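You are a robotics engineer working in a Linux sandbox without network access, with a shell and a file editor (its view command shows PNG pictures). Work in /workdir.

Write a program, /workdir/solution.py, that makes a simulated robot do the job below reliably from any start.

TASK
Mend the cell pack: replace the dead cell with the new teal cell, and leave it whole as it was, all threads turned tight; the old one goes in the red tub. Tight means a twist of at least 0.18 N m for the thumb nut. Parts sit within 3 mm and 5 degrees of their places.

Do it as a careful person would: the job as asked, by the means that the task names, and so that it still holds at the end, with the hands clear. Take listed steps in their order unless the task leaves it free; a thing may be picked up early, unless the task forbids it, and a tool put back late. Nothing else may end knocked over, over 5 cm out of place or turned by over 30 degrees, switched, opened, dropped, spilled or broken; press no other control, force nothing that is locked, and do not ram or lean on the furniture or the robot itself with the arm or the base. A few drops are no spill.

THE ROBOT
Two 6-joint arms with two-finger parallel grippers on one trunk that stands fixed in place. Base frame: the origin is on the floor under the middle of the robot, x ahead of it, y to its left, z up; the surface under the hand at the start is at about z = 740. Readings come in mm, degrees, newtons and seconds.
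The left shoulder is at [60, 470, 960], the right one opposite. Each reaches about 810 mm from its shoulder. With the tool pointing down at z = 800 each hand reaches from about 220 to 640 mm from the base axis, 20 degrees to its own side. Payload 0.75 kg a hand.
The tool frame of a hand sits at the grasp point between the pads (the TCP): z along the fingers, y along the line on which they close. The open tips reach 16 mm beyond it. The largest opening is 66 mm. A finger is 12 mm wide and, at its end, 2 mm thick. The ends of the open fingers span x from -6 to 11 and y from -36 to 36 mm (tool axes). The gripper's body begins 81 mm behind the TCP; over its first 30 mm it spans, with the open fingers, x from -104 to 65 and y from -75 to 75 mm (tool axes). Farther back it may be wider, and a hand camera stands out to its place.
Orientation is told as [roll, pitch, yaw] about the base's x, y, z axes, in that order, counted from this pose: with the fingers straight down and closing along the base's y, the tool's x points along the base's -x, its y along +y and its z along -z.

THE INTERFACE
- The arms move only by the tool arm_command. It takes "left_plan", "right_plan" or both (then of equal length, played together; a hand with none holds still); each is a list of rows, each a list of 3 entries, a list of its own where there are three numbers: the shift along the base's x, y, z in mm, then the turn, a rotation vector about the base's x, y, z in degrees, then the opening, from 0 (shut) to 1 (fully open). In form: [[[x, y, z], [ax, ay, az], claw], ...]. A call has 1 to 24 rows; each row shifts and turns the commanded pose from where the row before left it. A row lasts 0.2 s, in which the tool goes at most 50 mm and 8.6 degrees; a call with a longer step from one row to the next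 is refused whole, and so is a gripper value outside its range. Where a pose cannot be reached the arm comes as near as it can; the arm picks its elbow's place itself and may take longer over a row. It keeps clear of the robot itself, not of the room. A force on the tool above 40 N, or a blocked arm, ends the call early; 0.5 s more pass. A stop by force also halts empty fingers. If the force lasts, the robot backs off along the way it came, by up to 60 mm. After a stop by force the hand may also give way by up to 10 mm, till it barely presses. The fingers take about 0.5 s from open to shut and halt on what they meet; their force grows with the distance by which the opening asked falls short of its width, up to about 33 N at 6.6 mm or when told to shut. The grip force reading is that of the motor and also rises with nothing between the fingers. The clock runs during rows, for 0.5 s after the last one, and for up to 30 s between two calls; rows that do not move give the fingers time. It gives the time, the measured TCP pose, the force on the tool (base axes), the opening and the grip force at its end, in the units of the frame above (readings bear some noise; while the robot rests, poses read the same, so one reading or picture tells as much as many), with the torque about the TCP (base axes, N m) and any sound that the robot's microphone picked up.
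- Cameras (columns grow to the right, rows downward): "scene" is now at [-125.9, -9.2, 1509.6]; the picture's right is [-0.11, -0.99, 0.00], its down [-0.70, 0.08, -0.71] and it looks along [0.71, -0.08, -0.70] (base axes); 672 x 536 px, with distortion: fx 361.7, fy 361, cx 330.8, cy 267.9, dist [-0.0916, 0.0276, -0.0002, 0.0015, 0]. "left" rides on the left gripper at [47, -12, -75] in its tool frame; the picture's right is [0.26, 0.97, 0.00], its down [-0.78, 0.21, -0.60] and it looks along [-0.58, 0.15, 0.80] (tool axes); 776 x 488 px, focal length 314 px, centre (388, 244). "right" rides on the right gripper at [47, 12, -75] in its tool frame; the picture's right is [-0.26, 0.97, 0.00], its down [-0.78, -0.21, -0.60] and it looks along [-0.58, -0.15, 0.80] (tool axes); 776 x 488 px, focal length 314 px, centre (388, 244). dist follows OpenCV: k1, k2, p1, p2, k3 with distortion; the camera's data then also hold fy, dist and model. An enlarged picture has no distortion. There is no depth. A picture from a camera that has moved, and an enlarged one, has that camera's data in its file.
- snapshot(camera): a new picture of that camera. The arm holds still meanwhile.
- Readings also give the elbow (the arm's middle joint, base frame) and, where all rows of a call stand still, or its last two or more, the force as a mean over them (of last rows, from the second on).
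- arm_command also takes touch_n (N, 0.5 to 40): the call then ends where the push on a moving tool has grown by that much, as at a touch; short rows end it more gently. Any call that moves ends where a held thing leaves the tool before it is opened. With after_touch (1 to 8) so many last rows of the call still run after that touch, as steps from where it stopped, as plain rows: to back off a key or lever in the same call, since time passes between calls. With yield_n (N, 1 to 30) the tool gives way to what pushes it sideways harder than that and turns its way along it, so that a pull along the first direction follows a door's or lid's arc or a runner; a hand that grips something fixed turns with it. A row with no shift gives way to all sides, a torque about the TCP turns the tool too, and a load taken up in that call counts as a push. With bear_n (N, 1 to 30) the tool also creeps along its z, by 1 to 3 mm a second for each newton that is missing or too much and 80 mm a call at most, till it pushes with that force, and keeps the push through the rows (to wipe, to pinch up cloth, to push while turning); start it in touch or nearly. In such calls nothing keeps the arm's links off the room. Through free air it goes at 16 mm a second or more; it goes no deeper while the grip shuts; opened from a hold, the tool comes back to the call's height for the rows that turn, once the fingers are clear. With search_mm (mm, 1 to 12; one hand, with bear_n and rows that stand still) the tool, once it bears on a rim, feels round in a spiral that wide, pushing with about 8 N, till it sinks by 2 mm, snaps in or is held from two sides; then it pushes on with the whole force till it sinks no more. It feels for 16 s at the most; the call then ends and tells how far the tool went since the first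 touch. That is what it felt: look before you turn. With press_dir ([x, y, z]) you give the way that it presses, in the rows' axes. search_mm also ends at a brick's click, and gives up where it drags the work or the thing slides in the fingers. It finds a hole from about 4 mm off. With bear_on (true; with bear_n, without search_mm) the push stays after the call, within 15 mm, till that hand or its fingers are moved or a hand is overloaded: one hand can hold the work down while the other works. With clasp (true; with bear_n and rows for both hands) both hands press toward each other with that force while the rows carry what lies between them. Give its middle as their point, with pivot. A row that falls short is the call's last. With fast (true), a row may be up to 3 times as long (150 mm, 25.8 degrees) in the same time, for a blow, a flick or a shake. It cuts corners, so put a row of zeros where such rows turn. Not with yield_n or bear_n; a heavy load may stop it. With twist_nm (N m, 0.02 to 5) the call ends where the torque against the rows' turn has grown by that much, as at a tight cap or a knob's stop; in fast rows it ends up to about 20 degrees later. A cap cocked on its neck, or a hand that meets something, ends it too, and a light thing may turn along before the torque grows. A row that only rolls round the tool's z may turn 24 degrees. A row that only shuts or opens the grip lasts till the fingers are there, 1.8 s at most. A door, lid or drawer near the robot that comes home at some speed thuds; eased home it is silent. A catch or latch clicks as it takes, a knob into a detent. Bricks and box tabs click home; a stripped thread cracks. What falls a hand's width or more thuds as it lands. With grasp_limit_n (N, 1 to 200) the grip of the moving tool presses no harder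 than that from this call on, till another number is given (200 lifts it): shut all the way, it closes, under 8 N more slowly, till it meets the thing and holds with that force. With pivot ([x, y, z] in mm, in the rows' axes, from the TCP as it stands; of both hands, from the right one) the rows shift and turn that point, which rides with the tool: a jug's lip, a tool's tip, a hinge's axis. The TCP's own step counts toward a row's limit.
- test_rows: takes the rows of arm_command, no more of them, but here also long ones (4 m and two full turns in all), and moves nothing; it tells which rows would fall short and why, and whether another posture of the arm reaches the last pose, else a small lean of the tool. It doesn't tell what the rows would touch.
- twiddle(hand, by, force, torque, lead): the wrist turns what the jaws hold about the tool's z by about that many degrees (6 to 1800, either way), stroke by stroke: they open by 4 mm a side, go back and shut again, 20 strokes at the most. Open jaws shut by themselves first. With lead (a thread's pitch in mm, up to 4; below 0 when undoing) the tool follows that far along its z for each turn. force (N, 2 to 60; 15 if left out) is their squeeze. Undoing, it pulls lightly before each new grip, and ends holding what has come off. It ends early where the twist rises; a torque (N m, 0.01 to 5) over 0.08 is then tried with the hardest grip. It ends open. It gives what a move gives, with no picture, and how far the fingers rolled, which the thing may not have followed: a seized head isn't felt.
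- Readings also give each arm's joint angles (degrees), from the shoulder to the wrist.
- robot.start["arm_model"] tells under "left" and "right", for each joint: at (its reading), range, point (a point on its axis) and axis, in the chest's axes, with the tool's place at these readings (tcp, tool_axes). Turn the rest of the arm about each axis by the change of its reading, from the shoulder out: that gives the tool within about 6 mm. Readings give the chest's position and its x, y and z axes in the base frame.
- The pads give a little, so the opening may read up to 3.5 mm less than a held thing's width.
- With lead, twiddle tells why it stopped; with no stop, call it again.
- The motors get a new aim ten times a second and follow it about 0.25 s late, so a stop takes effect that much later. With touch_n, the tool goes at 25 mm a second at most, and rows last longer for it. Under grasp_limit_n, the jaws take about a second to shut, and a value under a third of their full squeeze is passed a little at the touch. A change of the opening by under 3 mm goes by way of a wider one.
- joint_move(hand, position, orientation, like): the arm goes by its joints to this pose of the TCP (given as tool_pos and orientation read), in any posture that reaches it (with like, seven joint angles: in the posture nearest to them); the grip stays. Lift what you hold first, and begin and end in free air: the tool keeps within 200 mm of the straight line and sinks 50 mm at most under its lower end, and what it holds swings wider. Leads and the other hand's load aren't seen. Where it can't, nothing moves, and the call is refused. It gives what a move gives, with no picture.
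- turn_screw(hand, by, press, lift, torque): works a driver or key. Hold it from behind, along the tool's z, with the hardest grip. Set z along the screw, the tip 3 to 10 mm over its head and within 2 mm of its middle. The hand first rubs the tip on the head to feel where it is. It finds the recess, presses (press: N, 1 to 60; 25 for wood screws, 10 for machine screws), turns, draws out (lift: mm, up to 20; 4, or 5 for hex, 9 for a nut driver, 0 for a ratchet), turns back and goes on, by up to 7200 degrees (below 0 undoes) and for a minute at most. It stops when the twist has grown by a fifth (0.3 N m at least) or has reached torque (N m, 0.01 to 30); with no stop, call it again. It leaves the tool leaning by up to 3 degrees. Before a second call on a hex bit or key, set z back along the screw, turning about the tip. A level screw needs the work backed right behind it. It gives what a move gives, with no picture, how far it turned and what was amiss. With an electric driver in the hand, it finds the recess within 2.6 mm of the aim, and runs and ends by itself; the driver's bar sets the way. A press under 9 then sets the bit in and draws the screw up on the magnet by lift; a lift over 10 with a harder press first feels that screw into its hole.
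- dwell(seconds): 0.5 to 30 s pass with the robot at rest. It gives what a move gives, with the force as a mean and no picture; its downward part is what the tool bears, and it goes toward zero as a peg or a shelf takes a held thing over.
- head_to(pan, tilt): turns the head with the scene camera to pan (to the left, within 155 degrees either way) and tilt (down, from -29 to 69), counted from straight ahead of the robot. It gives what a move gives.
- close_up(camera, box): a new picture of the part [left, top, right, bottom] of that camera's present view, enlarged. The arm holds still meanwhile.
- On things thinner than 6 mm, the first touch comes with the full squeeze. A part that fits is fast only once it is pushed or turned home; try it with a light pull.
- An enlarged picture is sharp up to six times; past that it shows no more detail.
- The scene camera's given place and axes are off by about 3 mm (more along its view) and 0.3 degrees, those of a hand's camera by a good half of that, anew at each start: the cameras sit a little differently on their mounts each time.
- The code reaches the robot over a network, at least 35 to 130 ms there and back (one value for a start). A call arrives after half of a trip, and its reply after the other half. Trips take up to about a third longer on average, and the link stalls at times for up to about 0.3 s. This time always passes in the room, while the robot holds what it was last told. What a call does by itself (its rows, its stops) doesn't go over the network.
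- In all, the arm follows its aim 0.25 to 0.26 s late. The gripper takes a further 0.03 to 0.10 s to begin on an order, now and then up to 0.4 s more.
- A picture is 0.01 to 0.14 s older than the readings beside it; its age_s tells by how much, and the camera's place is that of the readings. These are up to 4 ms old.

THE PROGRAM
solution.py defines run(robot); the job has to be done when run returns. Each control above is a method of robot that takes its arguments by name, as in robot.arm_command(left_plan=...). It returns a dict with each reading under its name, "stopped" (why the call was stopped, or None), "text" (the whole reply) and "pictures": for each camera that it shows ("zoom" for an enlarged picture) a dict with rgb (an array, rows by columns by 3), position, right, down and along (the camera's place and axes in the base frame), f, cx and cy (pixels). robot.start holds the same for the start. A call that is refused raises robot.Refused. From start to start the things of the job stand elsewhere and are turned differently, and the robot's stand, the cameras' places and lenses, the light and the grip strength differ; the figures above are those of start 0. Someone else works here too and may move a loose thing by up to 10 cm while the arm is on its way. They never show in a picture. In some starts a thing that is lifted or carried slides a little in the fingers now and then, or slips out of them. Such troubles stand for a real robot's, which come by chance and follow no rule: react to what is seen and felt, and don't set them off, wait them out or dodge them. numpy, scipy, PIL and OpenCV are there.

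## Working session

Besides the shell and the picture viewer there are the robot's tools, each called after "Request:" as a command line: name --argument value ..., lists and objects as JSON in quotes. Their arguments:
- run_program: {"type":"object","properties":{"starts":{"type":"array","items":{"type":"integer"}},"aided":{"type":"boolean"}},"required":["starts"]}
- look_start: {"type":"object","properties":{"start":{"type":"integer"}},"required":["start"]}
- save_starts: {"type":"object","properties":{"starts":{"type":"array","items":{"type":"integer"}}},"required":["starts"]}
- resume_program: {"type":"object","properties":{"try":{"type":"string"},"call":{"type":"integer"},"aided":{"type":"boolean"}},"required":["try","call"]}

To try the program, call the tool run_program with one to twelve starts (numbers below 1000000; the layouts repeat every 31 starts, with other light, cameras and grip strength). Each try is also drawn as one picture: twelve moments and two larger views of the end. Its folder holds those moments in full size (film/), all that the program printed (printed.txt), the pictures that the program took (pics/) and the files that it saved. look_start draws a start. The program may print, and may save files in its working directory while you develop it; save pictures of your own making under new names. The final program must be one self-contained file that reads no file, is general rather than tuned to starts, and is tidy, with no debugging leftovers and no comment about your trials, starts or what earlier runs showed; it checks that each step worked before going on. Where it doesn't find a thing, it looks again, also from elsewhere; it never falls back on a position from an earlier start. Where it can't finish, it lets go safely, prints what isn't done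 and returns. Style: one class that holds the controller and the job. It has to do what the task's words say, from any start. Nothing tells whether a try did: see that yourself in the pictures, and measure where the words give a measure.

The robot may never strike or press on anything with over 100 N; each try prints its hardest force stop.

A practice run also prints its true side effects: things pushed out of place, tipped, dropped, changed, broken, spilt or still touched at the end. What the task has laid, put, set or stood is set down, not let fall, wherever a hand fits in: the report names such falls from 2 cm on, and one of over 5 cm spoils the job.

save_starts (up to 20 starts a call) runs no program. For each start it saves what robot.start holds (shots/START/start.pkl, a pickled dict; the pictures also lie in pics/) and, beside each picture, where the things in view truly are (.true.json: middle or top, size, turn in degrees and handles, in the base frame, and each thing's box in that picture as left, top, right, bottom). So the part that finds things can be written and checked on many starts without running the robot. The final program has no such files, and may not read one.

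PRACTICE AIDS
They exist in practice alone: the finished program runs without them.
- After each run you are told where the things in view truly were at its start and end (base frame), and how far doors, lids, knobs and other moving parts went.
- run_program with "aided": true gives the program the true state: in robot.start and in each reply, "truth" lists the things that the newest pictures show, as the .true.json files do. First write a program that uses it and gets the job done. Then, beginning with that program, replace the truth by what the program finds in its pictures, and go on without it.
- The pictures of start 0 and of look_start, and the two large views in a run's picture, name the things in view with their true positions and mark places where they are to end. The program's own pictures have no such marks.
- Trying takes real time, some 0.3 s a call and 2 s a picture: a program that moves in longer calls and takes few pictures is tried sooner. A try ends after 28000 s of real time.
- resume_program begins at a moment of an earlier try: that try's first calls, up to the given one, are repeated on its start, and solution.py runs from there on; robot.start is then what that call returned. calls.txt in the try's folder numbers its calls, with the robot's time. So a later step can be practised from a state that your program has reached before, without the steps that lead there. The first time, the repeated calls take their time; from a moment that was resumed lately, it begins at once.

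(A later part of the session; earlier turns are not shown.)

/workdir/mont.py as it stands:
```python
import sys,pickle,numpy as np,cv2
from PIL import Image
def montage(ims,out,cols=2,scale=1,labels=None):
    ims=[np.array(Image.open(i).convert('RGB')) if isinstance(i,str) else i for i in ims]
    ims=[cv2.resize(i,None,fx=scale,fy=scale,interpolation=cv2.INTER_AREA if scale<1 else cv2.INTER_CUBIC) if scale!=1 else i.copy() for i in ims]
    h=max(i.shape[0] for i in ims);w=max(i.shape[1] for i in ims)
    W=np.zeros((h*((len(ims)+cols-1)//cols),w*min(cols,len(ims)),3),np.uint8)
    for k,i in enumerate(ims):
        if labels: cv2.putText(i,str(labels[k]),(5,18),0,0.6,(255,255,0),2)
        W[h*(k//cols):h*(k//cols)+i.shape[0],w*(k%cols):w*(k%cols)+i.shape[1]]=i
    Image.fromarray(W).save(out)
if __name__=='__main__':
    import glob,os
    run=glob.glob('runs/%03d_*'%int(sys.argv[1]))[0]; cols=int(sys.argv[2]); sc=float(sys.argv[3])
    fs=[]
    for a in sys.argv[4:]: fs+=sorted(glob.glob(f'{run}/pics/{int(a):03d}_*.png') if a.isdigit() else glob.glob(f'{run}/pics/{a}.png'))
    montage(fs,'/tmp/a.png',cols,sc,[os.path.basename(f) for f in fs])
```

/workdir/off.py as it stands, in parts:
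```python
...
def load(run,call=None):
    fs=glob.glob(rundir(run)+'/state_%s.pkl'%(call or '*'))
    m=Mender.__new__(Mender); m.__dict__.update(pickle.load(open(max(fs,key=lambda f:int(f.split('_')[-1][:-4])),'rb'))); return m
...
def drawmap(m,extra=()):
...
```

Request:
run_program --starts '[6,15,16,18,22,23,25,26,27,28,30,1]' --aided true

```text
start 6: the program ran to its end; ended at 937 s after 452 calls; force stops 0; side effects: none; picture: runs/030_start6/film.png
truly, at the start (base frame, mm): cell pack base middle [427.0, 100.0, 794.0], turned -79.0 degrees; teal cell middle [414.0, 164.0, 785.0], turned -79.0 degrees; teal cell middle [419.0, 139.0, 785.0], turned -79.0 degrees; teal cell middle [424.0, 113.0, 785.0], turned -79.0 degrees; teal cell middle [572.0, -11.0, 772.0], turned 123.0 degrees; teal cell middle [434.0, 62.0, 785.0], turned -79.0 degrees; teal cell middle [440.0, 37.0, 785.0], turned -79.0 degrees; cell spacer middle [427.0, 100.0, 805.0], turned -79.0 degrees; charge board middle [426.0, 100.0, 823.0], turned -79.0 degrees; pack cover middle [427.0, 100.0, 832.0], turned -79.0 degrees; thumb nut middle [408.0, 194.0, 844.0], turned -79.0 degrees; thumb nut middle [446.0, 6.0, 844.0], turned -79.0 degrees; dead cell middle [429.0, 88.0, 785.0], turned -79.0 degrees; red tub top [382.0, -128.0, 744.0], turned -90.0 degrees; reject tub middle [382.0, -128.0, 757.0], turned -90.0 degrees; cell holder middle [537.0, -128.0, 750.0], turned -90.0 degrees
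truly, at the end (base frame, mm): cell pack base middle [426.0, 105.0, 794.0], turned -78.0 degrees; teal cell middle [413.0, 169.0, 785.0], turned -78.0 degrees; teal cell middle [418.0, 143.0, 785.0], turned -78.0 degrees; teal cell middle [424.0, 118.0, 785.0], turned -78.0 degrees; teal cell middle [429.0, 92.0, 785.0], turned -117.0 degrees; teal cell middle [435.0, 67.0, 785.0], turned -78.0 degrees; teal cell middle [440.0, 42.0, 785.0], turned -78.0 degrees; cell spacer middle [427.0, 105.0, 805.0], turned -78.0 degrees; charge board middle [426.0, 105.0, 823.0], turned -78.0 degrees; pack cover middle [426.0, 105.0, 832.0], turned -78.0 degrees; thumb nut middle [406.0, 199.0, 844.0], turned -162.0 degrees; thumb nut middle [447.0, 11.0, 844.0], turned -67.0 degrees; dead cell middle [378.0, -151.0, 753.0], turned -12.0 degrees; red tub top [382.0, -128.0, 744.0], turned -90.0 degrees; turbine casing middle [362.0, 525.0, 762.0], turned 180.0 degrees; spacer ring middle [337.0, 632.0, 760.0], turned -90.0 degrees

start 15: the program ran to its end; ended at 935 s after 463 calls; force stops 0; side effects: none; picture: runs/030_start15/film.png
truly, at the start (base frame, mm): cell pack base middle [453.0, 52.0, 794.0], turned -89.0 degrees; teal cell middle [451.0, 117.0, 785.0], turned -89.0 degrees; teal cell middle [452.0, 91.0, 785.0], turned -89.0 degrees; teal cell middle [452.0, 65.0, 785.0], turned -89.0 degrees; teal cell middle [565.0, -54.0, 772.0], turned 152.0 degrees; teal cell middle [454.0, 13.0, 785.0], turned -89.0 degrees; teal cell middle [454.0, -13.0, 785.0], turned -89.0 degrees; cell spacer middle [453.0, 52.0, 805.0], turned -89.0 degrees; charge board middle [452.0, 52.0, 823.0], turned -89.0 degrees; pack cover middle [453.0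, 52.0, 832.0], turned -89.0 degrees; thumb nut middle [451.0, 148.0, 844.0], turned -89.0 degrees; thumb nut middle [455.0, -44.0, 844.0], turned -89.0 degrees; dead cell middle [453.0, 39.0, 785.0], turned -89.0 degrees; red tub top [382.0, -228.0, 744.0], turned -90.0 degrees; reject tub middle [382.0, -228.0, 757.0], turned -90.0 degrees; turbine casing middle [362.0, 425.0, 762.0], turned 180.0 degrees
truly, at the end (base frame, mm): cell pack base middle [449.0, 54.0, 794.0], turned -89.0 degrees; teal cell middle [447.0, 119.0, 785.0], turned -89.0 degrees; teal cell middle [448.0, 93.0, 785.0], turned -89.0 degrees; teal cell middle [448.0, 67.0, 785.0], turned -89.0 degrees; teal cell middle [450.0, 41.0, 785.0], turned 169.0 degrees; teal cell middle [450.0, 15.0, 785.0], turned -89.0 degrees; teal cell middle [450.0, -11.0, 785.0], turned -89.0 degrees; cell spacer middle [449.0, 54.0, 805.0], turned -89.0 degrees; charge board middle [448.0, 54.0, 823.0], turned -89.0 degrees; pack cover middle [449.0, 53.0, 832.0], turned -89.0 degrees; thumb nut middle [447.0, 150.0, 844.0], turned -178.0 degrees; thumb nut middle [451.0, -42.0, 844.0], turned -118.0 degrees; dead cell middle [389.0, -234.0, 753.0], turned 25.0 degrees; red tub top [382.0, -228.0, 744.0], turned -90.0 degrees; spacer ring middle [337.0, 532.0, 760.0], turned -90.0 degrees; spacer ring middle [395.0, 532.0, 760.0], turned -90.0 degrees

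start 16: the program ran to its end; ended at 847 s after 405 calls; force stops 0; side effects: none; picture: runs/030_start16/film.png
truly, at the start (base frame, mm): cell pack base middle [472.0, 326.0, 794.0], turned -145.0 degrees; teal cell middle [525.0, 363.0, 785.0], turned -145.0 degrees; teal cell middle [504.0, 348.0, 785.0], turned -145.0 degrees; teal cell middle [483.0, 333.0, 785.0], turned -145.0 degrees; teal cell middle [317.0, 151.0, 772.0], turned -109.0 degrees; teal cell middle [440.0, 303.0, 785.0], turned -145.0 degrees; teal cell middle [419.0, 288.0, 785.0], turned -145.0 degrees; cell spacer middle [472.0, 326.0, 805.0], turned -145.0 degrees; charge board middle [472.0, 326.0, 823.0], turned -145.0 degrees; pack cover middle [472.0, 326.0, 832.0], turned -145.0 degrees; thumb nut middle [551.0, 381.0, 844.0], turned -145.0 degrees; thumb nut middle [394.0, 270.0, 844.0], turned -145.0 degrees; dead cell middle [462.0, 318.0, 785.0], turned -145.0 degrees; red tub top [414.0, -71.0, 744.0], turned -105.0 degrees; reject tub middle [414.0, -71.0, 757.0], turned -105.0 degrees; turbine casing middle [362.0, 575.0, 762.0], turned 180.0 degrees
truly, at the end (base frame, mm): cell pack base middle [475.0, 325.0, 794.0], turned -146.0 degrees; teal cell middle [529.0, 362.0, 785.0], turned -146.0 degrees; teal cell middle [508.0, 348.0, 785.0], turned -146.0 degrees; teal cell middle [486.0, 333.0, 785.0], turned -146.0 degrees; teal cell middle [465.0, 318.0, 785.0], turned -19.0 degrees; teal cell middle [443.0, 304.0, 785.0], turned -146.0 degrees; teal cell middle [422.0, 289.0, 785.0], turned -146.0 degrees; cell spacer middle [475.0, 325.0, 805.0], turned -146.0 degrees; charge board middle [476.0, 326.0, 823.0], turned -146.0 degrees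; pack cover middle [475.0, 325.0, 832.0], turned -146.0 degrees; thumb nut middle [555.0, 380.0, 844.0], turned 18.0 degrees; thumb nut middle [396.0, 271.0, 844.0], turned 102.0 degrees; dead cell middle [423.0, -97.0, 753.0], turned 75.0 degrees; red tub top [414.0, -71.0, 744.0], turned -105.0 degrees; turbine casing middle [362.0, 575.0, 762.0], turned 180.0 degrees; spacer ring middle [337.0, 682.0, 760.0], turned -90.0 degrees

start 18: the program ran to its end; ended at 927 s after 452 calls; force stops 0; side effects: none; picture: runs/030_start18/film.png
truly, at the start (base frame, mm): cell pack base middle [560.0, 164.0, 794.0], turned -124.0 degrees; teal cell middle [596.0, 217.0, 785.0], turned -124.0 degrees; teal cell middle [582.0, 196.0, 785.0], turned -124.0 degrees; teal cell middle [567.0, 174.0, 785.0], turned -124.0 degrees; teal cell middle [694.0, -73.0, 772.0], turned -179.0 degrees; teal cell middle [538.0, 131.0, 785.0], turned -124.0 degrees; teal cell middle [523.0, 110.0, 785.0], turned -124.0 degrees; cell spacer middle [560.0, 164.0, 805.0], turned -124.0 degrees; charge board middle [559.0, 164.0, 823.0], turned -124.0 degrees; pack cover middle [560.0, 164.0, 832.0], turned -124.0 degrees; thumb nut middle [613.0, 243.0, 844.0], turned -124.0 degrees; thumb nut middle [506.0, 84.0, 844.0], turned -124.0 degrees; dead cell middle [552.0, 153.0, 785.0], turned -124.0 degrees; red tub top [510.0, -36.0, 744.0], turned 10.0 degrees; reject tub middle [510.0, -36.0, 757.0], turned 10.0 degrees
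truly, at the end (base frame, mm): cell pack base middle [552.0, 168.0, 794.0], turned -124.0 degrees; teal cell middle [589.0, 222.0, 785.0], turned -124.0 degrees; teal cell middle [574.0, 200.0, 785.0], turned -124.0 degrees; teal cell middle [560.0, 179.0, 785.0], turned -124.0 degrees; teal cell middle [545.0, 158.0, 785.0], turned -72.0 degrees; teal cell middle [530.0, 136.0, 785.0], turned -124.0 degrees; teal cell middle [516.0, 115.0, 785.0], turned -124.0 degrees; cell spacer middle [552.0, 169.0, 805.0], turned -124.0 degrees; charge board middle [552.0, 168.0, 823.0], turned -124.0 degrees; pack cover middle [553.0, 168.0, 832.0], turned -124.0 degrees; thumb nut middle [607.0, 247.0, 844.0], turned 34.0 degrees; thumb nut middle [498.0, 89.0, 844.0], turned 140.0 degrees; dead cell middle [533.0, -45.0, 753.0], turned -110.0 degrees; red tub top [510.0, -36.0, 744.0], turned 10.0 degrees; spacer ring middle [437.0, 582.0, 760.0], turned -90.0 degrees; turbine casing middle [462.0, 475.0, 762.0], turned 180.0 degrees

start 22: the program ran to its end; ended at 402 s after 187 calls; force stops 0; side effects: pack board is still touched; picture: runs/030_start22/film.png
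truly, at the start (base frame, mm): cell pack base middle [535.0, 234.0, 794.0], turned -128.0 degrees; teal cell middle [575.0, 285.0, 785.0], turned -128.0 degrees; teal cell middle [559.0, 265.0, 785.0], turned -128.0 degrees; teal cell middle [543.0, 244.0, 785.0], turned -128.0 degrees; teal cell middle [630.0, -12.0, 781.0], turned 113.0 degrees; teal cell middle [511.0, 203.0, 785.0], turned -128.0 degrees; teal cell middle [495.0, 183.0, 785.0], turned -128.0 degrees; cell spacer middle [535.0, 234.0, 805.0], turned -128.0 degrees; charge board middle [534.0, 234.0, 823.0], turned -128.0 degrees; pack cover middle [535.0, 234.0, 832.0], turned -128.0 degrees; thumb nut middle [594.0, 310.0, 844.0], turned -128.0 degrees; thumb nut middle [476.0, 158.0, 844.0], turned -128.0 degrees; dead cell middle [527.0, 224.0, 785.0], turned -128.0 degrees; red tub top [482.0, -78.0, 744.0], turned -90.0 degrees; reject tub middle [482.0, -78.0, 757.0], turned -90.0 degrees; turbine casing middle [462.0, 575.0, 762.0], turned -180.0 degrees
truly, at the end (base frame, mm): cell pack base middle [507.0, 244.0, 794.0], turned -128.0 degrees; teal cell middle [547.0, 295.0, 785.0], turned -128.0 degrees; teal cell middle [531.0, 275.0, 785.0], turned -128.0 degrees; teal cell middle [515.0, 254.0, 785.0], turned -128.0 degrees; teal cell middle [390.0, 115.0, 772.0], turned 161.0 degrees; teal cell middle [483.0, 213.0, 785.0], turned -128.0 degrees; teal cell middle [467.0, 192.0, 785.0], turned -128.0 degrees; cell spacer middle [507.0, 244.0, 805.0], turned -128.0 degrees; charge board middle [507.0, 244.0, 882.0], turned -127.0 degrees; pack cover middle [486.0, 398.0, 744.0], turned -150.0 degrees; thumb nut middle [414.0, 761.0, 747.0], turned -102.0 degrees; thumb nut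 middle [394.0, 294.0, 747.0], turned 82.0 degrees; dead cell middle [499.0, 234.0, 785.0], turned -128.0 degrees; red tub top [482.0, -78.0, 744.0], turned -90.0 degrees; reject tub middle [482.0, -78.0, 757.0], turned -90.0 degrees; turbine casing middle [462.0, 575.0, 762.0], turned -180.0 degrees
EXC RuntimeError('there is no room for the board')

start 23: the program ran to its end; ended at 888 s after 434 calls; force stops 0; side effects: none; picture: runs/030_start23/film.png
truly, at the start (base frame, mm): cell pack base middle [549.0, 292.0, 794.0], turned -109.0 degrees; teal cell middle [569.0, 353.0, 785.0], turned -109.0 degrees; teal cell middle [561.0, 329.0, 785.0], turned -109.0 degrees; teal cell middle [553.0, 304.0, 785.0], turned -109.0 degrees; teal cell middle [428.0, 112.0, 772.0], turned -78.0 degrees; teal cell middle [536.0, 255.0, 785.0], turned -109.0 degrees; teal cell middle [528.0, 230.0, 785.0], turned -109.0 degrees; cell spacer middle [549.0, 292.0, 805.0], turned -109.0 degrees; charge board middle [548.0, 292.0, 823.0], turned -109.0 degrees; pack cover middle [549.0, 292.0, 832.0], turned -109.0 degrees; thumb nut middle [579.0, 383.0, 844.0], turned -109.0 degrees; thumb nut middle [518.0, 201.0, 844.0], turned -109.0 degrees; dead cell middle [545.0, 279.0, 785.0], turned -109.0 degrees; red tub top [406.0, -34.0, 744.0], turned 62.0 degrees; reject tub middle [406.0, -34.0, 757.0], turned 62.0 degrees; cell holder middle [537.0, -78.0, 750.0], turned -90.0 degrees
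truly, at the end (base frame, mm): cell pack base middle [548.0, 290.0, 794.0], turned -109.0 degrees; teal cell middle [569.0, 351.0, 785.0], turned -109.0 degrees; teal cell middle [561.0, 326.0, 785.0], turned -109.0 degrees; teal cell middle [552.0, 302.0, 785.0], turned -109.0 degrees; teal cell middle [544.0, 277.0, 785.0], turned -139.0 degrees; teal cell middle [536.0, 253.0, 785.0], turned -109.0 degrees; teal cell middle [527.0, 228.0, 785.0], turned -109.0 degrees; cell spacer middle [548.0, 290.0, 805.0], turned -109.0 degrees; charge board middle [548.0, 290.0, 823.0], turned -109.0 degrees; pack cover middle [548.0, 290.0, 832.0], turned -109.0 degrees; thumb nut middle [580.0, 380.0, 844.0], turned 84.0 degrees; thumb nut middle [517.0, 199.0, 844.0], turned 160.0 degrees; dead cell middle [410.0, -58.0, 753.0], turned -6.0 degrees; red tub top [406.0, -34.0, 744.0], turned 62.0 degrees; turbine casing middle [362.0, 575.0, 762.0], turned 180.0 degrees; spacer ring middle [337.0, 682.0, 760.0], turned -90.0 degrees

start 25: the program ran to its end; ended at 972 s after 452 calls; force stops 0; side effects: none; picture: runs/030_start25/film.png
truly, at the start (base frame, mm): cell pack base middle [393.0, 129.0, 794.0], turned -122.0 degrees; teal cell middle [427.0, 184.0, 785.0], turned -122.0 degrees; teal cell middle [413.0, 162.0, 785.0], turned -122.0 degrees; teal cell middle [400.0, 140.0, 785.0], turned -122.0 degrees; teal cell middle [573.0, 160.0, 772.0], turned -98.0 degrees; teal cell middle [372.0, 96.0, 785.0], turned -122.0 degrees; teal cell middle [358.0, 74.0, 785.0], turned -122.0 degrees; cell spacer middle [393.0, 129.0, 805.0], turned -122.0 degrees; charge board middle [392.0, 129.0, 823.0], turned -122.0 degrees; pack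 cover middle [393.0, 129.0, 832.0], turned -122.0 degrees; thumb nut middle [443.0, 211.0, 844.0], turned -122.0 degrees; thumb nut middle [342.0, 48.0, 844.0], turned -122.0 degrees; dead cell middle [386.0, 118.0, 785.0], turned -122.0 degrees; red tub top [382.0, -128.0, 744.0], turned -90.0 degrees; reject tub middle [382.0, -128.0, 757.0], turned -90.0 degrees; cell holder middle [537.0, -128.0, 750.0], turned -90.0 degrees
truly, at the end (base frame, mm): cell pack base middle [387.0, 133.0, 794.0], turned -121.0 degrees; teal cell middle [421.0, 188.0, 785.0], turned -121.0 degrees; teal cell middle [407.0, 166.0, 785.0], turned -121.0 degrees; teal cell middle [394.0, 144.0, 785.0], turned -121.0 degrees; teal cell middle [380.0, 122.0, 785.0], turned 160.0 degrees; teal cell middle [367.0, 99.0, 785.0], turned -121.0 degrees; teal cell middle [353.0, 77.0, 785.0], turned -121.0 degrees; cell spacer middle [388.0, 133.0, 805.0], turned -121.0 degrees; charge board middle [386.0, 133.0, 823.0], turned -122.0 degrees; pack cover middle [387.0, 133.0, 832.0], turned -122.0 degrees; thumb nut middle [437.0, 214.0, 844.0], turned 89.0 degrees; thumb nut middle [337.0, 51.0, 844.0], turned -169.0 degrees; dead cell middle [384.0, -148.0, 753.0], turned -2.0 degrees; red tub top [382.0, -128.0, 744.0], turned -90.0 degrees; turbine casing middle [362.0, 525.0, 762.0], turned 180.0 degrees; spacer ring middle [337.0, 632.0, 760.0], turned -90.0 degrees

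start 26: the program ran to its end; ended at 980 s after 462 calls; force stops 0; side effects: none; picture: runs/030_start26/film.png
truly, at the start (base frame, mm): cell pack base middle [432.0, 250.0, 794.0], turned -116.0 degrees; teal cell middle [461.0, 308.0, 785.0], turned -116.0 degrees; teal cell middle [449.0, 285.0, 785.0], turned -116.0 degrees; teal cell middle [438.0, 262.0, 785.0], turned -116.0 degrees; teal cell middle [584.0, 134.0, 772.0], turned 77.0 degrees; teal cell middle [415.0, 215.0, 785.0], turned -116.0 degrees; teal cell middle [403.0, 192.0, 785.0], turned -116.0 degrees; cell spacer middle [432.0, 250.0, 805.0], turned -116.0 degrees; charge board middle [431.0, 250.0, 823.0], turned -116.0 degrees; pack cover middle [432.0, 250.0, 832.0], turned -116.0 degrees; thumb nut middle [475.0, 336.0, 844.0], turned -116.0 degrees; thumb nut middle [389.0, 164.0, 844.0], turned -116.0 degrees; dead cell middle [426.0, 238.0, 785.0], turned -116.0 degrees; red tub top [382.0, -28.0, 744.0], turned -90.0 degrees; reject tub middle [382.0, -28.0, 757.0], turned -90.0 degrees; cell holder middle [537.0, -28.0, 750.0], turned -90.0 degrees
truly, at the end (base frame, mm): cell pack base middle [436.0, 252.0, 794.0], turned -119.0 degrees; teal cell middle [467.0, 308.0, 785.0], turned -119.0 degrees; teal cell middle [455.0, 286.0, 785.0], turned -119.0 degrees; teal cell middle [442.0, 263.0, 785.0], turned -119.0 degrees; teal cell middle [430.0, 241.0, 785.0], turned 98.0 degrees; teal cell middle [417.0, 218.0, 785.0], turned -119.0 degrees; teal cell middle [404.0, 195.0, 785.0], turned -119.0 degrees; cell spacer middle [436.0, 252.0, 805.0], turned -119.0 degrees; charge board middle [436.0, 252.0, 823.0], turned -119.0 degrees; pack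 cover middle [437.0, 252.0, 832.0], turned -119.0 degrees; thumb nut middle [483.0, 336.0, 844.0], turned 133.0 degrees; thumb nut middle [389.0, 168.0, 844.0], turned 108.0 degrees; dead cell middle [385.0, -45.0, 753.0], turned -7.0 degrees; red tub top [382.0, -28.0, 744.0], turned -90.0 degrees; turbine casing middle [362.0, 625.0, 762.0], turned 180.0 degrees; spacer ring middle [337.0, 732.0, 760.0], turned -90.0 degrees

start 27: the program ran to its end; ended at 391 s after 181 calls; force stops 0; side effects: pack board is still touched; picture: runs/030_start27/film.png
truly, at the start (base frame, mm): cell pack base middle [526.0, 135.0, 794.0], turned -70.0 degrees; teal cell middle [504.0, 197.0, 785.0], turned -70.0 degrees; teal cell middle [513.0, 172.0, 785.0], turned -70.0 degrees; teal cell middle [522.0, 148.0, 785.0], turned -70.0 degrees; teal cell middle [543.0, -62.0, 772.0], turned -11.0 degrees; teal cell middle [539.0, 99.0, 785.0], turned -70.0 degrees; teal cell middle [548.0, 74.0, 785.0], turned -70.0 degrees; cell spacer middle [526.0, 135.0, 805.0], turned -70.0 degrees; charge board middle [526.0, 135.0, 823.0], turned -70.0 degrees; pack cover middle [526.0, 135.0, 832.0], turned -70.0 degrees; thumb nut middle [494.0, 226.0, 844.0], turned -70.0 degrees; thumb nut middle [559.0, 45.0, 844.0], turned -70.0 degrees; dead cell middle [530.0, 123.0, 785.0], turned -70.0 degrees; red tub top [394.0, -130.0, 744.0], turned 96.0 degrees; reject tub middle [394.0, -130.0, 757.0], turned 96.0 degrees; cell holder middle [537.0, -228.0, 750.0], turned -90.0 degrees
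truly, at the end (base frame, mm): cell pack base middle [427.0, 213.0, 794.0], turned -70.0 degrees; teal cell middle [405.0, 273.0, 785.0], turned -70.0 degrees; teal cell middle [414.0, 249.0, 785.0], turned -70.0 degrees; teal cell middle [423.0, 225.0, 785.0], turned -70.0 degrees; teal cell middle [501.0, 284.0, 772.0], turned -96.0 degrees; teal cell middle [441.0, 176.0, 785.0], turned -70.0 degrees; teal cell middle [450.0, 152.0, 785.0], turned -70.0 degrees; cell spacer middle [427.0, 213.0, 805.0], turned -70.0 degrees; charge board middle [427.0, 213.0, 883.0], turned -70.0 degrees; pack cover middle [363.0, 87.0, 744.0], turned -75.0 degrees; thumb nut middle [544.0, 327.0, 747.0], turned -66.0 degrees; thumb nut middle [543.0, 253.0, 747.0], turned -104.0 degrees; dead cell middle [432.0, 200.0, 785.0], turned -70.0 degrees; red tub top [394.0, -130.0, 744.0], turned 96.0 degrees; turbine casing middle [362.0, 425.0, 762.0], turned 180.0 degrees; turbine cover middle [527.0, 415.0, 751.0], turned 0.0 degrees
EXC RuntimeError('there is no room for the board')

start 28: the program ran to its end; ended at 869 s after 418 calls; force stops 0; side effects: none; picture: runs/030_start28/film.png
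truly, at the start (base frame, mm): cell pack base middle [399.0, 251.0, 794.0], turned -135.0 degrees; teal cell middle [445.0, 297.0, 785.0], turned -135.0 degrees; teal cell middle [427.0, 278.0, 785.0], turned -135.0 degrees; teal cell middle [408.0, 260.0, 785.0], turned -135.0 degrees; teal cell middle [568.0, 154.0, 772.0], turned -103.0 degrees; teal cell middle [372.0, 223.0, 785.0], turned -135.0 degrees; teal cell middle [354.0, 204.0, 785.0], turned -135.0 degrees; cell spacer middle [399.0, 251.0, 805.0], turned -135.0 degrees; charge board middle [399.0, 251.0, 823.0], turned -135.0 degrees; pack cover middle [399.0, 251.0, 832.0], turned -135.0 degrees; thumb nut middle [467.0, 319.0, 844.0], turned -135.0 degrees; thumb nut middle [332.0, 182.0, 844.0], turned -135.0 degrees; dead cell middle [390.0, 241.0, 785.0], turned -135.0 degrees; red tub top [382.0, -78.0, 744.0], turned -90.0 degrees; reject tub middle [382.0, -78.0, 757.0], turned -90.0 degrees; cell holder middle [537.0, -78.0, 750.0], turned -90.0 degrees
truly, at the end (base frame, mm): cell pack base middle [400.0, 252.0, 794.0], turned -134.0 degrees; teal cell middle [445.0, 298.0, 785.0], turned -134.0 degrees; teal cell middle [427.0, 280.0, 785.0], turned -134.0 degrees; teal cell middle [409.0, 261.0, 785.0], turned -134.0 degrees; teal cell middle [391.0, 243.0, 785.0], turned 66.0 degrees; teal cell middle [373.0, 224.0, 785.0], turned -134.0 degrees; teal cell middle [355.0, 206.0, 785.0], turned -134.0 degrees; cell spacer middle [400.0, 252.0, 805.0], turned -134.0 degrees; charge board middle [400.0, 252.0, 823.0], turned -134.0 degrees; pack cover middle [400.0, 252.0, 832.0], turned -134.0 degrees; thumb nut middle [467.0, 321.0, 844.0], turned 108.0 degrees; thumb nut middle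 [333.0, 184.0, 844.0], turned 88.0 degrees; dead cell middle [374.0, -100.0, 753.0], turned -9.0 degrees; red tub top [382.0, -78.0, 744.0], turned -90.0 degrees; turbine casing middle [362.0, 575.0, 762.0], turned 180.0 degrees; spacer ring middle [337.0, 682.0, 760.0], turned -90.0 degrees

start 30: the program ran to its end; ended at 874 s after 439 calls; force stops 0; side effects: none; picture: runs/030_start30/film.png
truly, at the start (base frame, mm): cell pack base middle [510.0, 278.0, 794.0], turned -150.0 degrees; teal cell middle [566.0, 310.0, 785.0], turned -150.0 degrees; teal cell middle [544.0, 297.0, 785.0], turned -150.0 degrees; teal cell middle [525.0, 146.0, 772.0], turned -39.0 degrees; teal cell middle [454.0, 245.0, 785.0], turned -150.0 degrees; cell spacer middle [510.0, 278.0, 805.0], turned -150.0 degrees; charge board middle [510.0, 278.0, 823.0], turned -150.0 degrees; pack cover middle [510.0, 278.0, 832.0], turned -150.0 degrees; thumb nut middle [593.0, 326.0, 844.0], turned -150.0 degrees; thumb nut middle [427.0, 230.0, 844.0], turned -150.0 degrees; red tub top [382.0, -28.0, 744.0], turned -90.0 degrees; reject tub middle [382.0, -28.0, 757.0], turned -90.0 degrees; turbine casing middle [362.0, 625.0, 762.0], turned 180.0 degrees; cell holder middle [537.0, -28.0, 750.0], turned -90.0 degrees; turbine cover middle [527.0, 615.0, 751.0], turned 0.0 degrees; spacer ring middle [337.0, 732.0, 760.0], turned -90.0 degrees
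truly, at the end (base frame, mm): cell pack base middle [511.0, 277.0, 794.0], turned -150.0 degrees; teal cell middle [545.0, 297.0, 785.0], turned -150.0 degrees; teal cell middle [523.0, 284.0, 785.0], turned -150.0 degrees; teal cell middle [500.0, 271.0, 785.0], turned 41.0 degrees; teal cell middle [478.0, 258.0, 785.0], turned -150.0 degrees; teal cell middle [455.0, 245.0, 785.0], turned -150.0 degrees; cell spacer middle [511.0, 277.0, 805.0], turned -150.0 degrees; charge board middle [512.0, 278.0, 823.0], turned -150.0 degrees; pack cover middle [512.0, 277.0, 832.0], turned -150.0 degrees; thumb nut middle [594.0, 326.0, 844.0], turned -132.0 degrees; thumb nut middle [428.0, 229.0, 844.0], turned 109.0 degrees; dead cell middle [395.0, -55.0, 753.0], turned 74.0 degrees; red tub top [382.0, -28.0, 744.0], turned -90.0 degrees; turbine casing middle [362.0, 625.0, 762.0], turned 180.0 degrees; spacer ring middle [337.0, 732.0, 760.0], turned -90.0 degrees; spacer ring middle [395.0, 732.0, 760.0], turned -90.0 degrees

start 1: the program ran to its end; ended at 974 s after 473 calls; force stops 0; side effects: none; picture: runs/030_start1/film.png
truly, at the start (base frame, mm): cell pack base middle [591.0, 226.0, 794.0], turned -75.0 degrees; teal cell middle [574.0, 289.0, 785.0], turned -75.0 degrees; teal cell middle [580.0, 264.0, 785.0], turned -75.0 degrees; teal cell middle [587.0, 239.0, 785.0], turned -75.0 degrees; teal cell middle [515.0, -68.0, 772.0], turned -140.0 degrees; teal cell middle [601.0, 188.0, 785.0], turned -75.0 degrees; teal cell middle [608.0, 163.0, 785.0], turned -75.0 degrees; cell spacer middle [591.0, 226.0, 805.0], turned -75.0 degrees; charge board middle [590.0, 226.0, 823.0], turned -75.0 degrees; pack cover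 middle [591.0, 226.0, 832.0], turned -75.0 degrees; thumb nut middle [565.0, 319.0, 844.0], turned -75.0 degrees; thumb nut middle [616.0, 134.0, 844.0], turned -75.0 degrees; dead cell middle [594.0, 214.0, 785.0], turned -75.0 degrees; red tub top [432.0, -28.0, 744.0], turned -90.0 degrees; reject tub middle [432.0, -28.0, 757.0], turned -90.0 degrees; cell holder middle [587.0, -28.0, 750.0], turned -90.0 degrees
truly, at the end (base frame, mm): cell pack base middle [587.0, 232.0, 794.0], turned -74.0 degrees; teal cell middle [570.0, 295.0, 785.0], turned -74.0 degrees; teal cell middle [577.0, 270.0, 785.0], turned -74.0 degrees; teal cell middle [584.0, 245.0, 785.0], turned -74.0 degrees; teal cell middle [591.0, 220.0, 785.0], turned -119.0 degrees; teal cell middle [598.0, 195.0, 785.0], turned -74.0 degrees; teal cell middle [605.0, 170.0, 785.0], turned -74.0 degrees; cell spacer middle [587.0, 233.0, 805.0], turned -74.0 degrees; charge board middle [588.0, 232.0, 823.0], turned -74.0 degrees; pack cover middle [588.0, 232.0, 832.0], turned -74.0 degrees; thumb nut middle [561.0, 325.0, 844.0], turned 149.0 degrees; thumb nut middle [614.0, 140.0, 844.0], turned -131.0 degrees; dead cell middle [434.0, -43.0, 753.0], turned -4.0 degrees; red tub top [432.0, -28.0, 744.0], turned -90.0 degrees; turbine casing middle [412.0, 625.0, 762.0], turned -180.0 degrees; spacer ring middle [387.0, 732.0, 760.0], turned -90.0 degrees
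```

```bash
cd /workdir && ./br 30 | grep -v "^MARK end\|^cpu" | tr '\n' ' ' | sed 's/==/\n/g' | grep MARK; for s in 22 27; do ./lg 30_$s | grep "best_spot\|best_for"; done; cat > t30.py <<'E'
from off import *
ims=[];L=[]
r=int(sys.argv[1])
for s in map(int,sys.argv[2:]):
    m=load((r,s)); ims.append(drawmap(m,m.reserved.items())); L.append(s)
montage(ims,'/tmp/a.png',3,1.5,L)
E
python3 t30.py 30 22 27 18 25 26 30
```

```text
 030_start1 MARK 12 fit the first nut 301 t 601.7 the first nut is not where it was; trying again 
 030_start16 MARK 12 fit the first nut 256 t 511.8 the first nut is not where it was; trying again 
 030_start22 MARK 7 take off the board 175 t 383.1  raise RuntimeError("there is no room for the %s" % name) RuntimeError: there is no room for the board 
 030_start25 MARK 15 tighten the second nut 396 t 821.6  ! 420 arm_command stopped in row 9 (left hand): the held thing left the tool; the commanded pose is now the measured one [] the left arm was stopped in row 9 (left hand): the held thing left the tool; the commanded pose is now the measured one; trying again 
 030_start26 MARK 14 fit the second nut 375 t 784.9 the second nut is not where it was; trying again 
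 030_start27 MARK 7 take off the board 170 t 375.0  raise RuntimeError("there is no room for the %s" % name) RuntimeError: there is no room for the board 
 best_for_pack 24 [-30. 10. 0. 0. 0. 0.] 0.7s
 best_spot 37 left cover 0.5 [485. 400. 740.] yaw 30 lean 0 0.6s
 best_spot 37 left board 3.0 [470. 475. 740.] yaw 30 lean 0 0.3s
 best_spot 39 right new cell 2.1 [395. 115. 740.] yaw 45 lean 0 0.5s
 best_spot 46 right new cell 2.1 [395. 115. 740.] yaw 45 lean 0 0.7s
 best_spot 56 right new cell 2.2 [395. 115. 740.] yaw 45 lean 0 0.8s
 best_spot 102 left first nut 1.2 [395. 295. 740.] yaw -135 lean 0 1.1s
 best_spot 147 left second nut 1.5 [410. 760. 740.] yaw 75 lean 0 0.3s
 best_spot 166 left cover 0.5 [485. 400. 740.] yaw 30 lean 0 0.6s
 best_spot 187 left board inf None 1.4s
 best_for_pack 23 [-100. 80. 0. 0. 0. 0.] 0.5s
 best_spot 39 left cover 0.3 [335. 145. 740.] yaw -75 lean 0 0.6s
 best_spot 39 left board 2.4 [290. 10. 740.] yaw -90 lean 0 0.4s
 best_spot 41 right new cell 2.8 [275. 145. 740.] yaw 30 lean 0 0.5s
 best_spot 41 right new cell 3.2 [275. 145. 740.] yaw 30 lean 0 0.6s
 best_spot 41 left new cell 2.6 [500. 280. 740.] yaw -90 lean 0 2.3s
 best_spot 41 right new cell 3.4 [410. 55. 740.] yaw 45 lean 0 0.6s
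 best_spot 41 right new cell 2.6 [275. 145. 740.] yaw 60 lean 0 0.5s
 best_spot 41 left new cell 2.3 [500. 280. 740.] yaw -90 lean 0 2.5s
 best_spot 41 left new cell 2.9 [500. 280. 740.] yaw -105 lean 0 3.2s
 best_spot 41 right new cell 2.4 [395. 100. 740.] yaw 60 lean 0 0.5s
 best_spot 41 right new cell 3.3 [335. 25. 740.] yaw 75 lean 0 0.7s
 best_spot 41 right new cell 2.5 [395. 100. 740.] yaw 60 lean 0 0.5s
 best_spot 41 left new cell 3.4 [485. 325. 740.] yaw -75 lean 0 3.4s
 best_spot 41 right new cell 2.8 [395. 100. 740.] yaw 60 lean 0 0.6s
 best_spot 51 left new cell 2.1 [500. 280. 740.] yaw -90 lean 0 2.1s
 best_spot 97 left first nut 1.9 [545. 325. 740.] yaw 45 lean 0 1.0s
 best_spot 142 left second nut 3.1 [545. 250. 740.] yaw -30 lean 0 2.0s
 best_spot 161 left cover 0.6 [365. 85. 740.] yaw -75 lean 0 0.6s
 best_spot 181 left board inf None 0.5s
```

View /tmp/a.png

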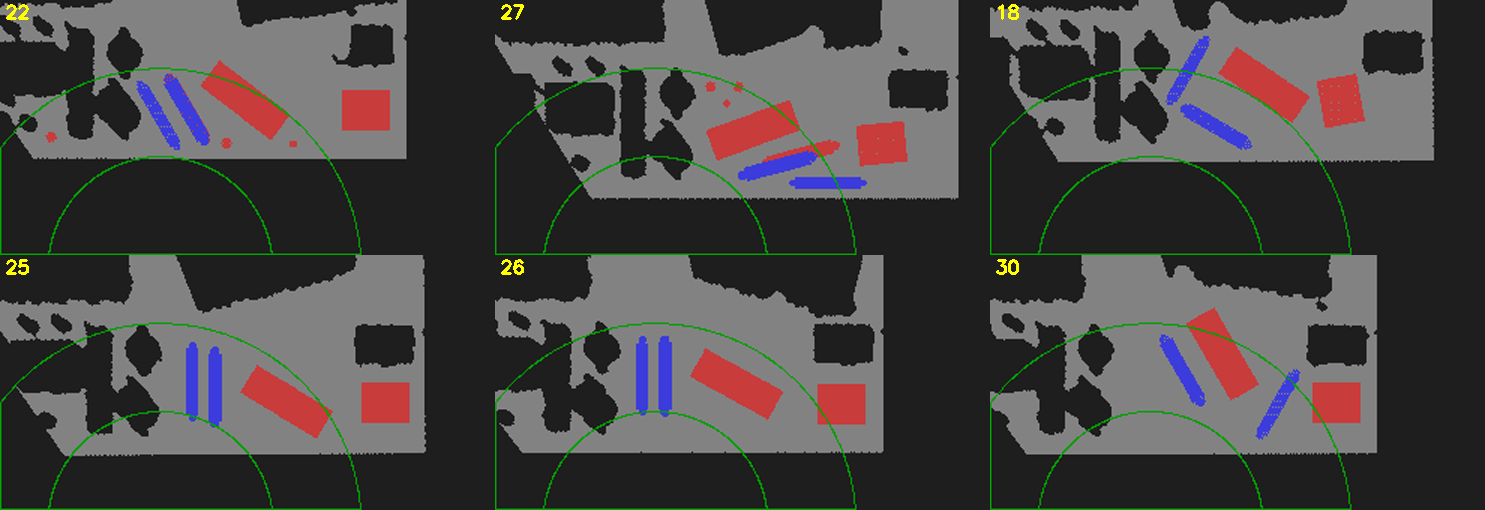

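```bash
cd /workdir && ls && wc -l src/*.py && cat src/f_plan.py
```

```text
005_start12.pk
006_start5.pk
__pycache__
ba.py
br
build.sh
e1.py
e2.py
e3.py
e4.py
e5.py
e6.py
e7.py
ed.py
ev
exp.py
exp0.py
exp1.py
final.sh
fit6.pkl
fv
kin0.py
lg
lib0.py
lib1.py
mask5.npy
mock.py
mont.py
off.py
pics
plot.py
runs
shots
solution.py
src
src_025
src_028
st
start0
summ.py
summ2.py
t1.py
t10.py
t11.py
t12.py
t13.py
t14.py
t15.py
t2.py
t20.py
t21.py
t22.py
t23.py
t24.py
t25.py
t26.py
t27.py
t28.py
t29.py
t3.py
t30.py
t4.py
t5.py
t6.py
t7.py
t8.py
t9.py
tw
vis0.py
  121 src/a_geom.py
  137 src/b_models.py
  256 src/c_vision.py
  246 src/d_state.py
  165 src/d_then_find.py
  189 src/e_move.py
  118 src/f_plan.py
  192 src/g_handle.py
  232 src/h_job.py
   96 src/x_dev.py
 1752 total

    # ------------------------------------------------------------ planning

    def reach(self, points, hand=None):
        """How far points lie from a shoulder, seen from above."""
        return norm(points[..., :2] - self.arms[hand or self.main].shoulder[:2], axis=-1)

    def posture(self, hand, tool):
        """Roughly the joint angles for a pose, with the elbow up, and how far the wrist is from the shoulder."""
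        wrist = apply(tool, (0, 0, -WRIST)) - self.arms[hand].shoulder
        rise = np.degrees(np.arcsin(wrist[2] / norm(wrist)))
        bend = np.degrees(np.arccos(min(norm(wrist) / 606, 0.99)))
        forearm = (yawed(heading(wrist)) @ pose(turn=(0, bend - rise, 0)))[:3, :3]
        (across_x, across_y, ahead), (_, _, aside), (_, _, up) = forearm.T @ tool[:3, :3]
        hand_joints = np.degrees([np.arctan2(-aside, -up), np.arccos(ahead), np.arctan2(-across_y, -across_x)])
        angles = np.r_[-heading(wrist), 79 - rise - bend, 11 + 2 * bend, hand_joints]
        angles[[0, 3, 5]] *= self.arms[hand].sense
        return angles, norm(wrist)

    def obstacles(self, *ignored):
        """The points of the known things on the table, but for these and what is on them."""
        points = [apply(self.where(name), cloud(thing.solids)) for name, thing in self.things.items()
                  if name not in ignored and thing.on not in ignored + HANDS]
        return cKDTree(np.concatenate(points + [np.zeros((1, 3))]))

    def strain(self, hand, name, place, hold, obstacles):
        """How awkward it is to grip or release a thing at a place and to rise from there; inf if it can't be."""
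        tool, cost = place @ hold, 0
        for stop in (tool, aloft(tool, apply(inv(hold), KINDS[name].points[::7]))):
            angles, stretch = self.posture(hand, stop)
            if stretch > STRETCH or not 11 < angles[4] < 115 or abs(angles[3]) > 100 or abs(angles[5]) > 162:
                return np.inf
            if angles[1] > 60 and self.solve(hand, raised(stop, -6), angles) is None:
                return np.inf
            cost += excess(angles[1], 60, 7) + excess(-angles[4], -22, 8)
            cost += excess(stretch, 545, 40) + excess(-angles[4], -40, 25) + (angles[3] / 60) ** 2
        fingers = apply(tool, np.concatenate(on_fingers(FINGER, KINDS[name].girth + 22)))
        palm = apply(tool, PALM)
        if fingers[:, 2].min() < TABLE - 2.5 or palm[:, 2].min() < TABLE + 22:
            return np.inf
        points = np.r_[fingers, palm]
        known, vague = (tree.query(points, distance_upper_bound=25)[0] for tree in (obstacles, self.clutter))
        cost += (angles[5] / 160) ** 2 + excess(-known.min(), -25, 10) + excess(-vague.min(), -25, 20)
        return cost if known[points[:, 2] > TABLE + 20].min() > 4 else np.inf

    def best_grip(self, hand, name, holds, then=None):
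        """The easiest of these ways to grip a thing, with its cost; `then` is its next place, on the pack."""
        obstacles, later = self.obstacles(name, self.things[name].on or name), self.obstacles(name, "pack")
        here = self.where(name)
        here = raised(here, max(TABLE - apply(here, KINDS[name].points)[:, 2].min(), 0))
        options = [(0 if then is None else self.strain(hand, name, then, hold, later), hold) for hold in holds]
        return cheapest(options, lambda hold: self.strain(hand, name, here, hold, obstacles))

    def room(self, name):
        """A function that tells how far points are from all but the table that is free for this thing."""
        free = self.ground.reshape(MAP_SHAPE) & (morph(self.unseen.reshape(MAP_SHAPE), cv2.MORPH_OPEN, 2) == 0)
        free = np.pad(free[1:-1, 1:-1], 1)

        def squares(points):
            index = np.clip(((points - MAP[0])[..., :2] / MAP_STEP).round(), 0, np.array(MAP_SHAPE) - 1)
            return index[..., 0].astype(int), index[..., 1].astype(int)

        kept = [apply(place, KINDS[other].points) for other, place in self.reserved.items() if other != name]
        free[squares(np.concatenate(kept + [self.obstacles(name).data]))] = False
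        distance = MAP_STEP * cv2.distanceTransform(free.astype(np.uint8), cv2.DIST_L2, 5)
        return lambda points: distance[squares(points)]

    def best_spot(self, hand, name, hold):
        """The best free place on the table for a thing that is held so, with its cost."""
        room, obstacles, options = self.room(name), self.obstacles(name), []
        grid = np.mgrid[200:800:15, -800:800:15, TABLE:TABLE + 1].reshape(3, -1).T
        grid = grid[(room(grid) > 20) & (self.reach(grid) > 300)]
        costs = (excess(np.abs(self.reach(grid) - 440), 50, 40) + 10 * (self.reach(grid) > HANDY + 25)
                 + norm(grid - self.where("pack")[:3, 3], axis=1) / 400)
        for yaw in range(0, 360, 15):
            margins = room(grid[:, None] + apply(yawed(yaw), cloud(KINDS[name].solids, 12))).min(1)
            options += [(cost + excess(-margin, -40, 15), (yaw, point))
                        for cost, margin, point in zip(costs, margins, grid) if margin > 12]

        def extra(option):
            tips = apply(yawed(*option) @ hold, np.array(on_fingers(np.array([0, 5, TIP]), KINDS[name].girth + 22)))
            return self.strain(hand, name, yawed(*option), hold, obstacles) if room(tips).min() > 4 else np.inf

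        cost, option = cheapest(options, extra)
        return cost, option and yawed(*option)

    def best_in_tub(self, hand, name):
        """The pose, in the tub's frame, in which the held cell touches the floor and lies flattest."""
        tub, hold, options = self.where("tub"), inv(self.where(name)) @ self.where(hand), []
        bearing = heading(tub[:3, 3] - self.arms[hand].shoulder)
        for turn, lean in itertools.product(range(-40, 41, 10), range(0, 76, 3)):
            lying = inv(tub) @ tool_at((0, 0, 0), bearing + turn, lean) @ inv(hold)
            along = yawed(heading(lying[:3, 2]))[:3, 0]
            lying[:2, 3] = -30 * along[:2]
            lying = raised(lying, 4 - apply(lying, KINDS[name].points)[:, 2].min())
            fall = apply(lying, (0, 0, 32.5))[2] - 13
            for x, y in itertools.product(range(-24, 25, 8), repeat=2):
                margin = ((58, 48) - np.abs((x, y)) - 35 * np.abs(along[:2]) - 9 * np.abs(along[1::-1])).min()
                if margin > 3:
                    options.append((excess(fall, 8, 6) + excess(-margin, -12, 7), pose((x, y, 0)) @ lying))
        obstacles = self.obstacles(name)
        return cheapest(options, lambda place: self.strain(hand, name, tub @ place, hold, obstacles))[1]

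    def best_for_pack(self):
        """The nearest place for the pack at which both nuts are handy, with free table all the way there."""
        here, room, options = self.where("pack"), self.room("pack"), []
        plate = cloud([block("plate", 116, 40, 0, 0)], 12)
        shifts = np.mgrid[-180:181:10, -180:181:10, :1].reshape(3, -1).T
        for turn in range(-40, 41, 10):
            far = self.reach(shifts[:, None] + apply(here @ yawed(turn), [(x, 0, 0) for x in POSTS])).max(1)
            margins = [room(share * shifts[:, None] + apply(here @ yawed(share * turn), plate)).min(1)
                       for share in (0, 0.25, 0.5, 0.75, 1)]
            costs = (excess(far, HANDY - 10, 25) + norm(shifts, axis=1) / 80 + abs(turn) / 40
                     + excess(-margins[-1], -25, 15) + 1.5 * (shifts.any(1) | bool(turn)))
            passable = np.min(margins, 0) >= np.minimum(margins[0], 12)
            options += [(cost, (turn, shift)) for cost, shift in zip(costs[passable], shifts[passable])]
        turn, shift = min(options, key=lambda pair: pair[0])[1]
        return pose(shift) @ here @ yawed(turn)
```

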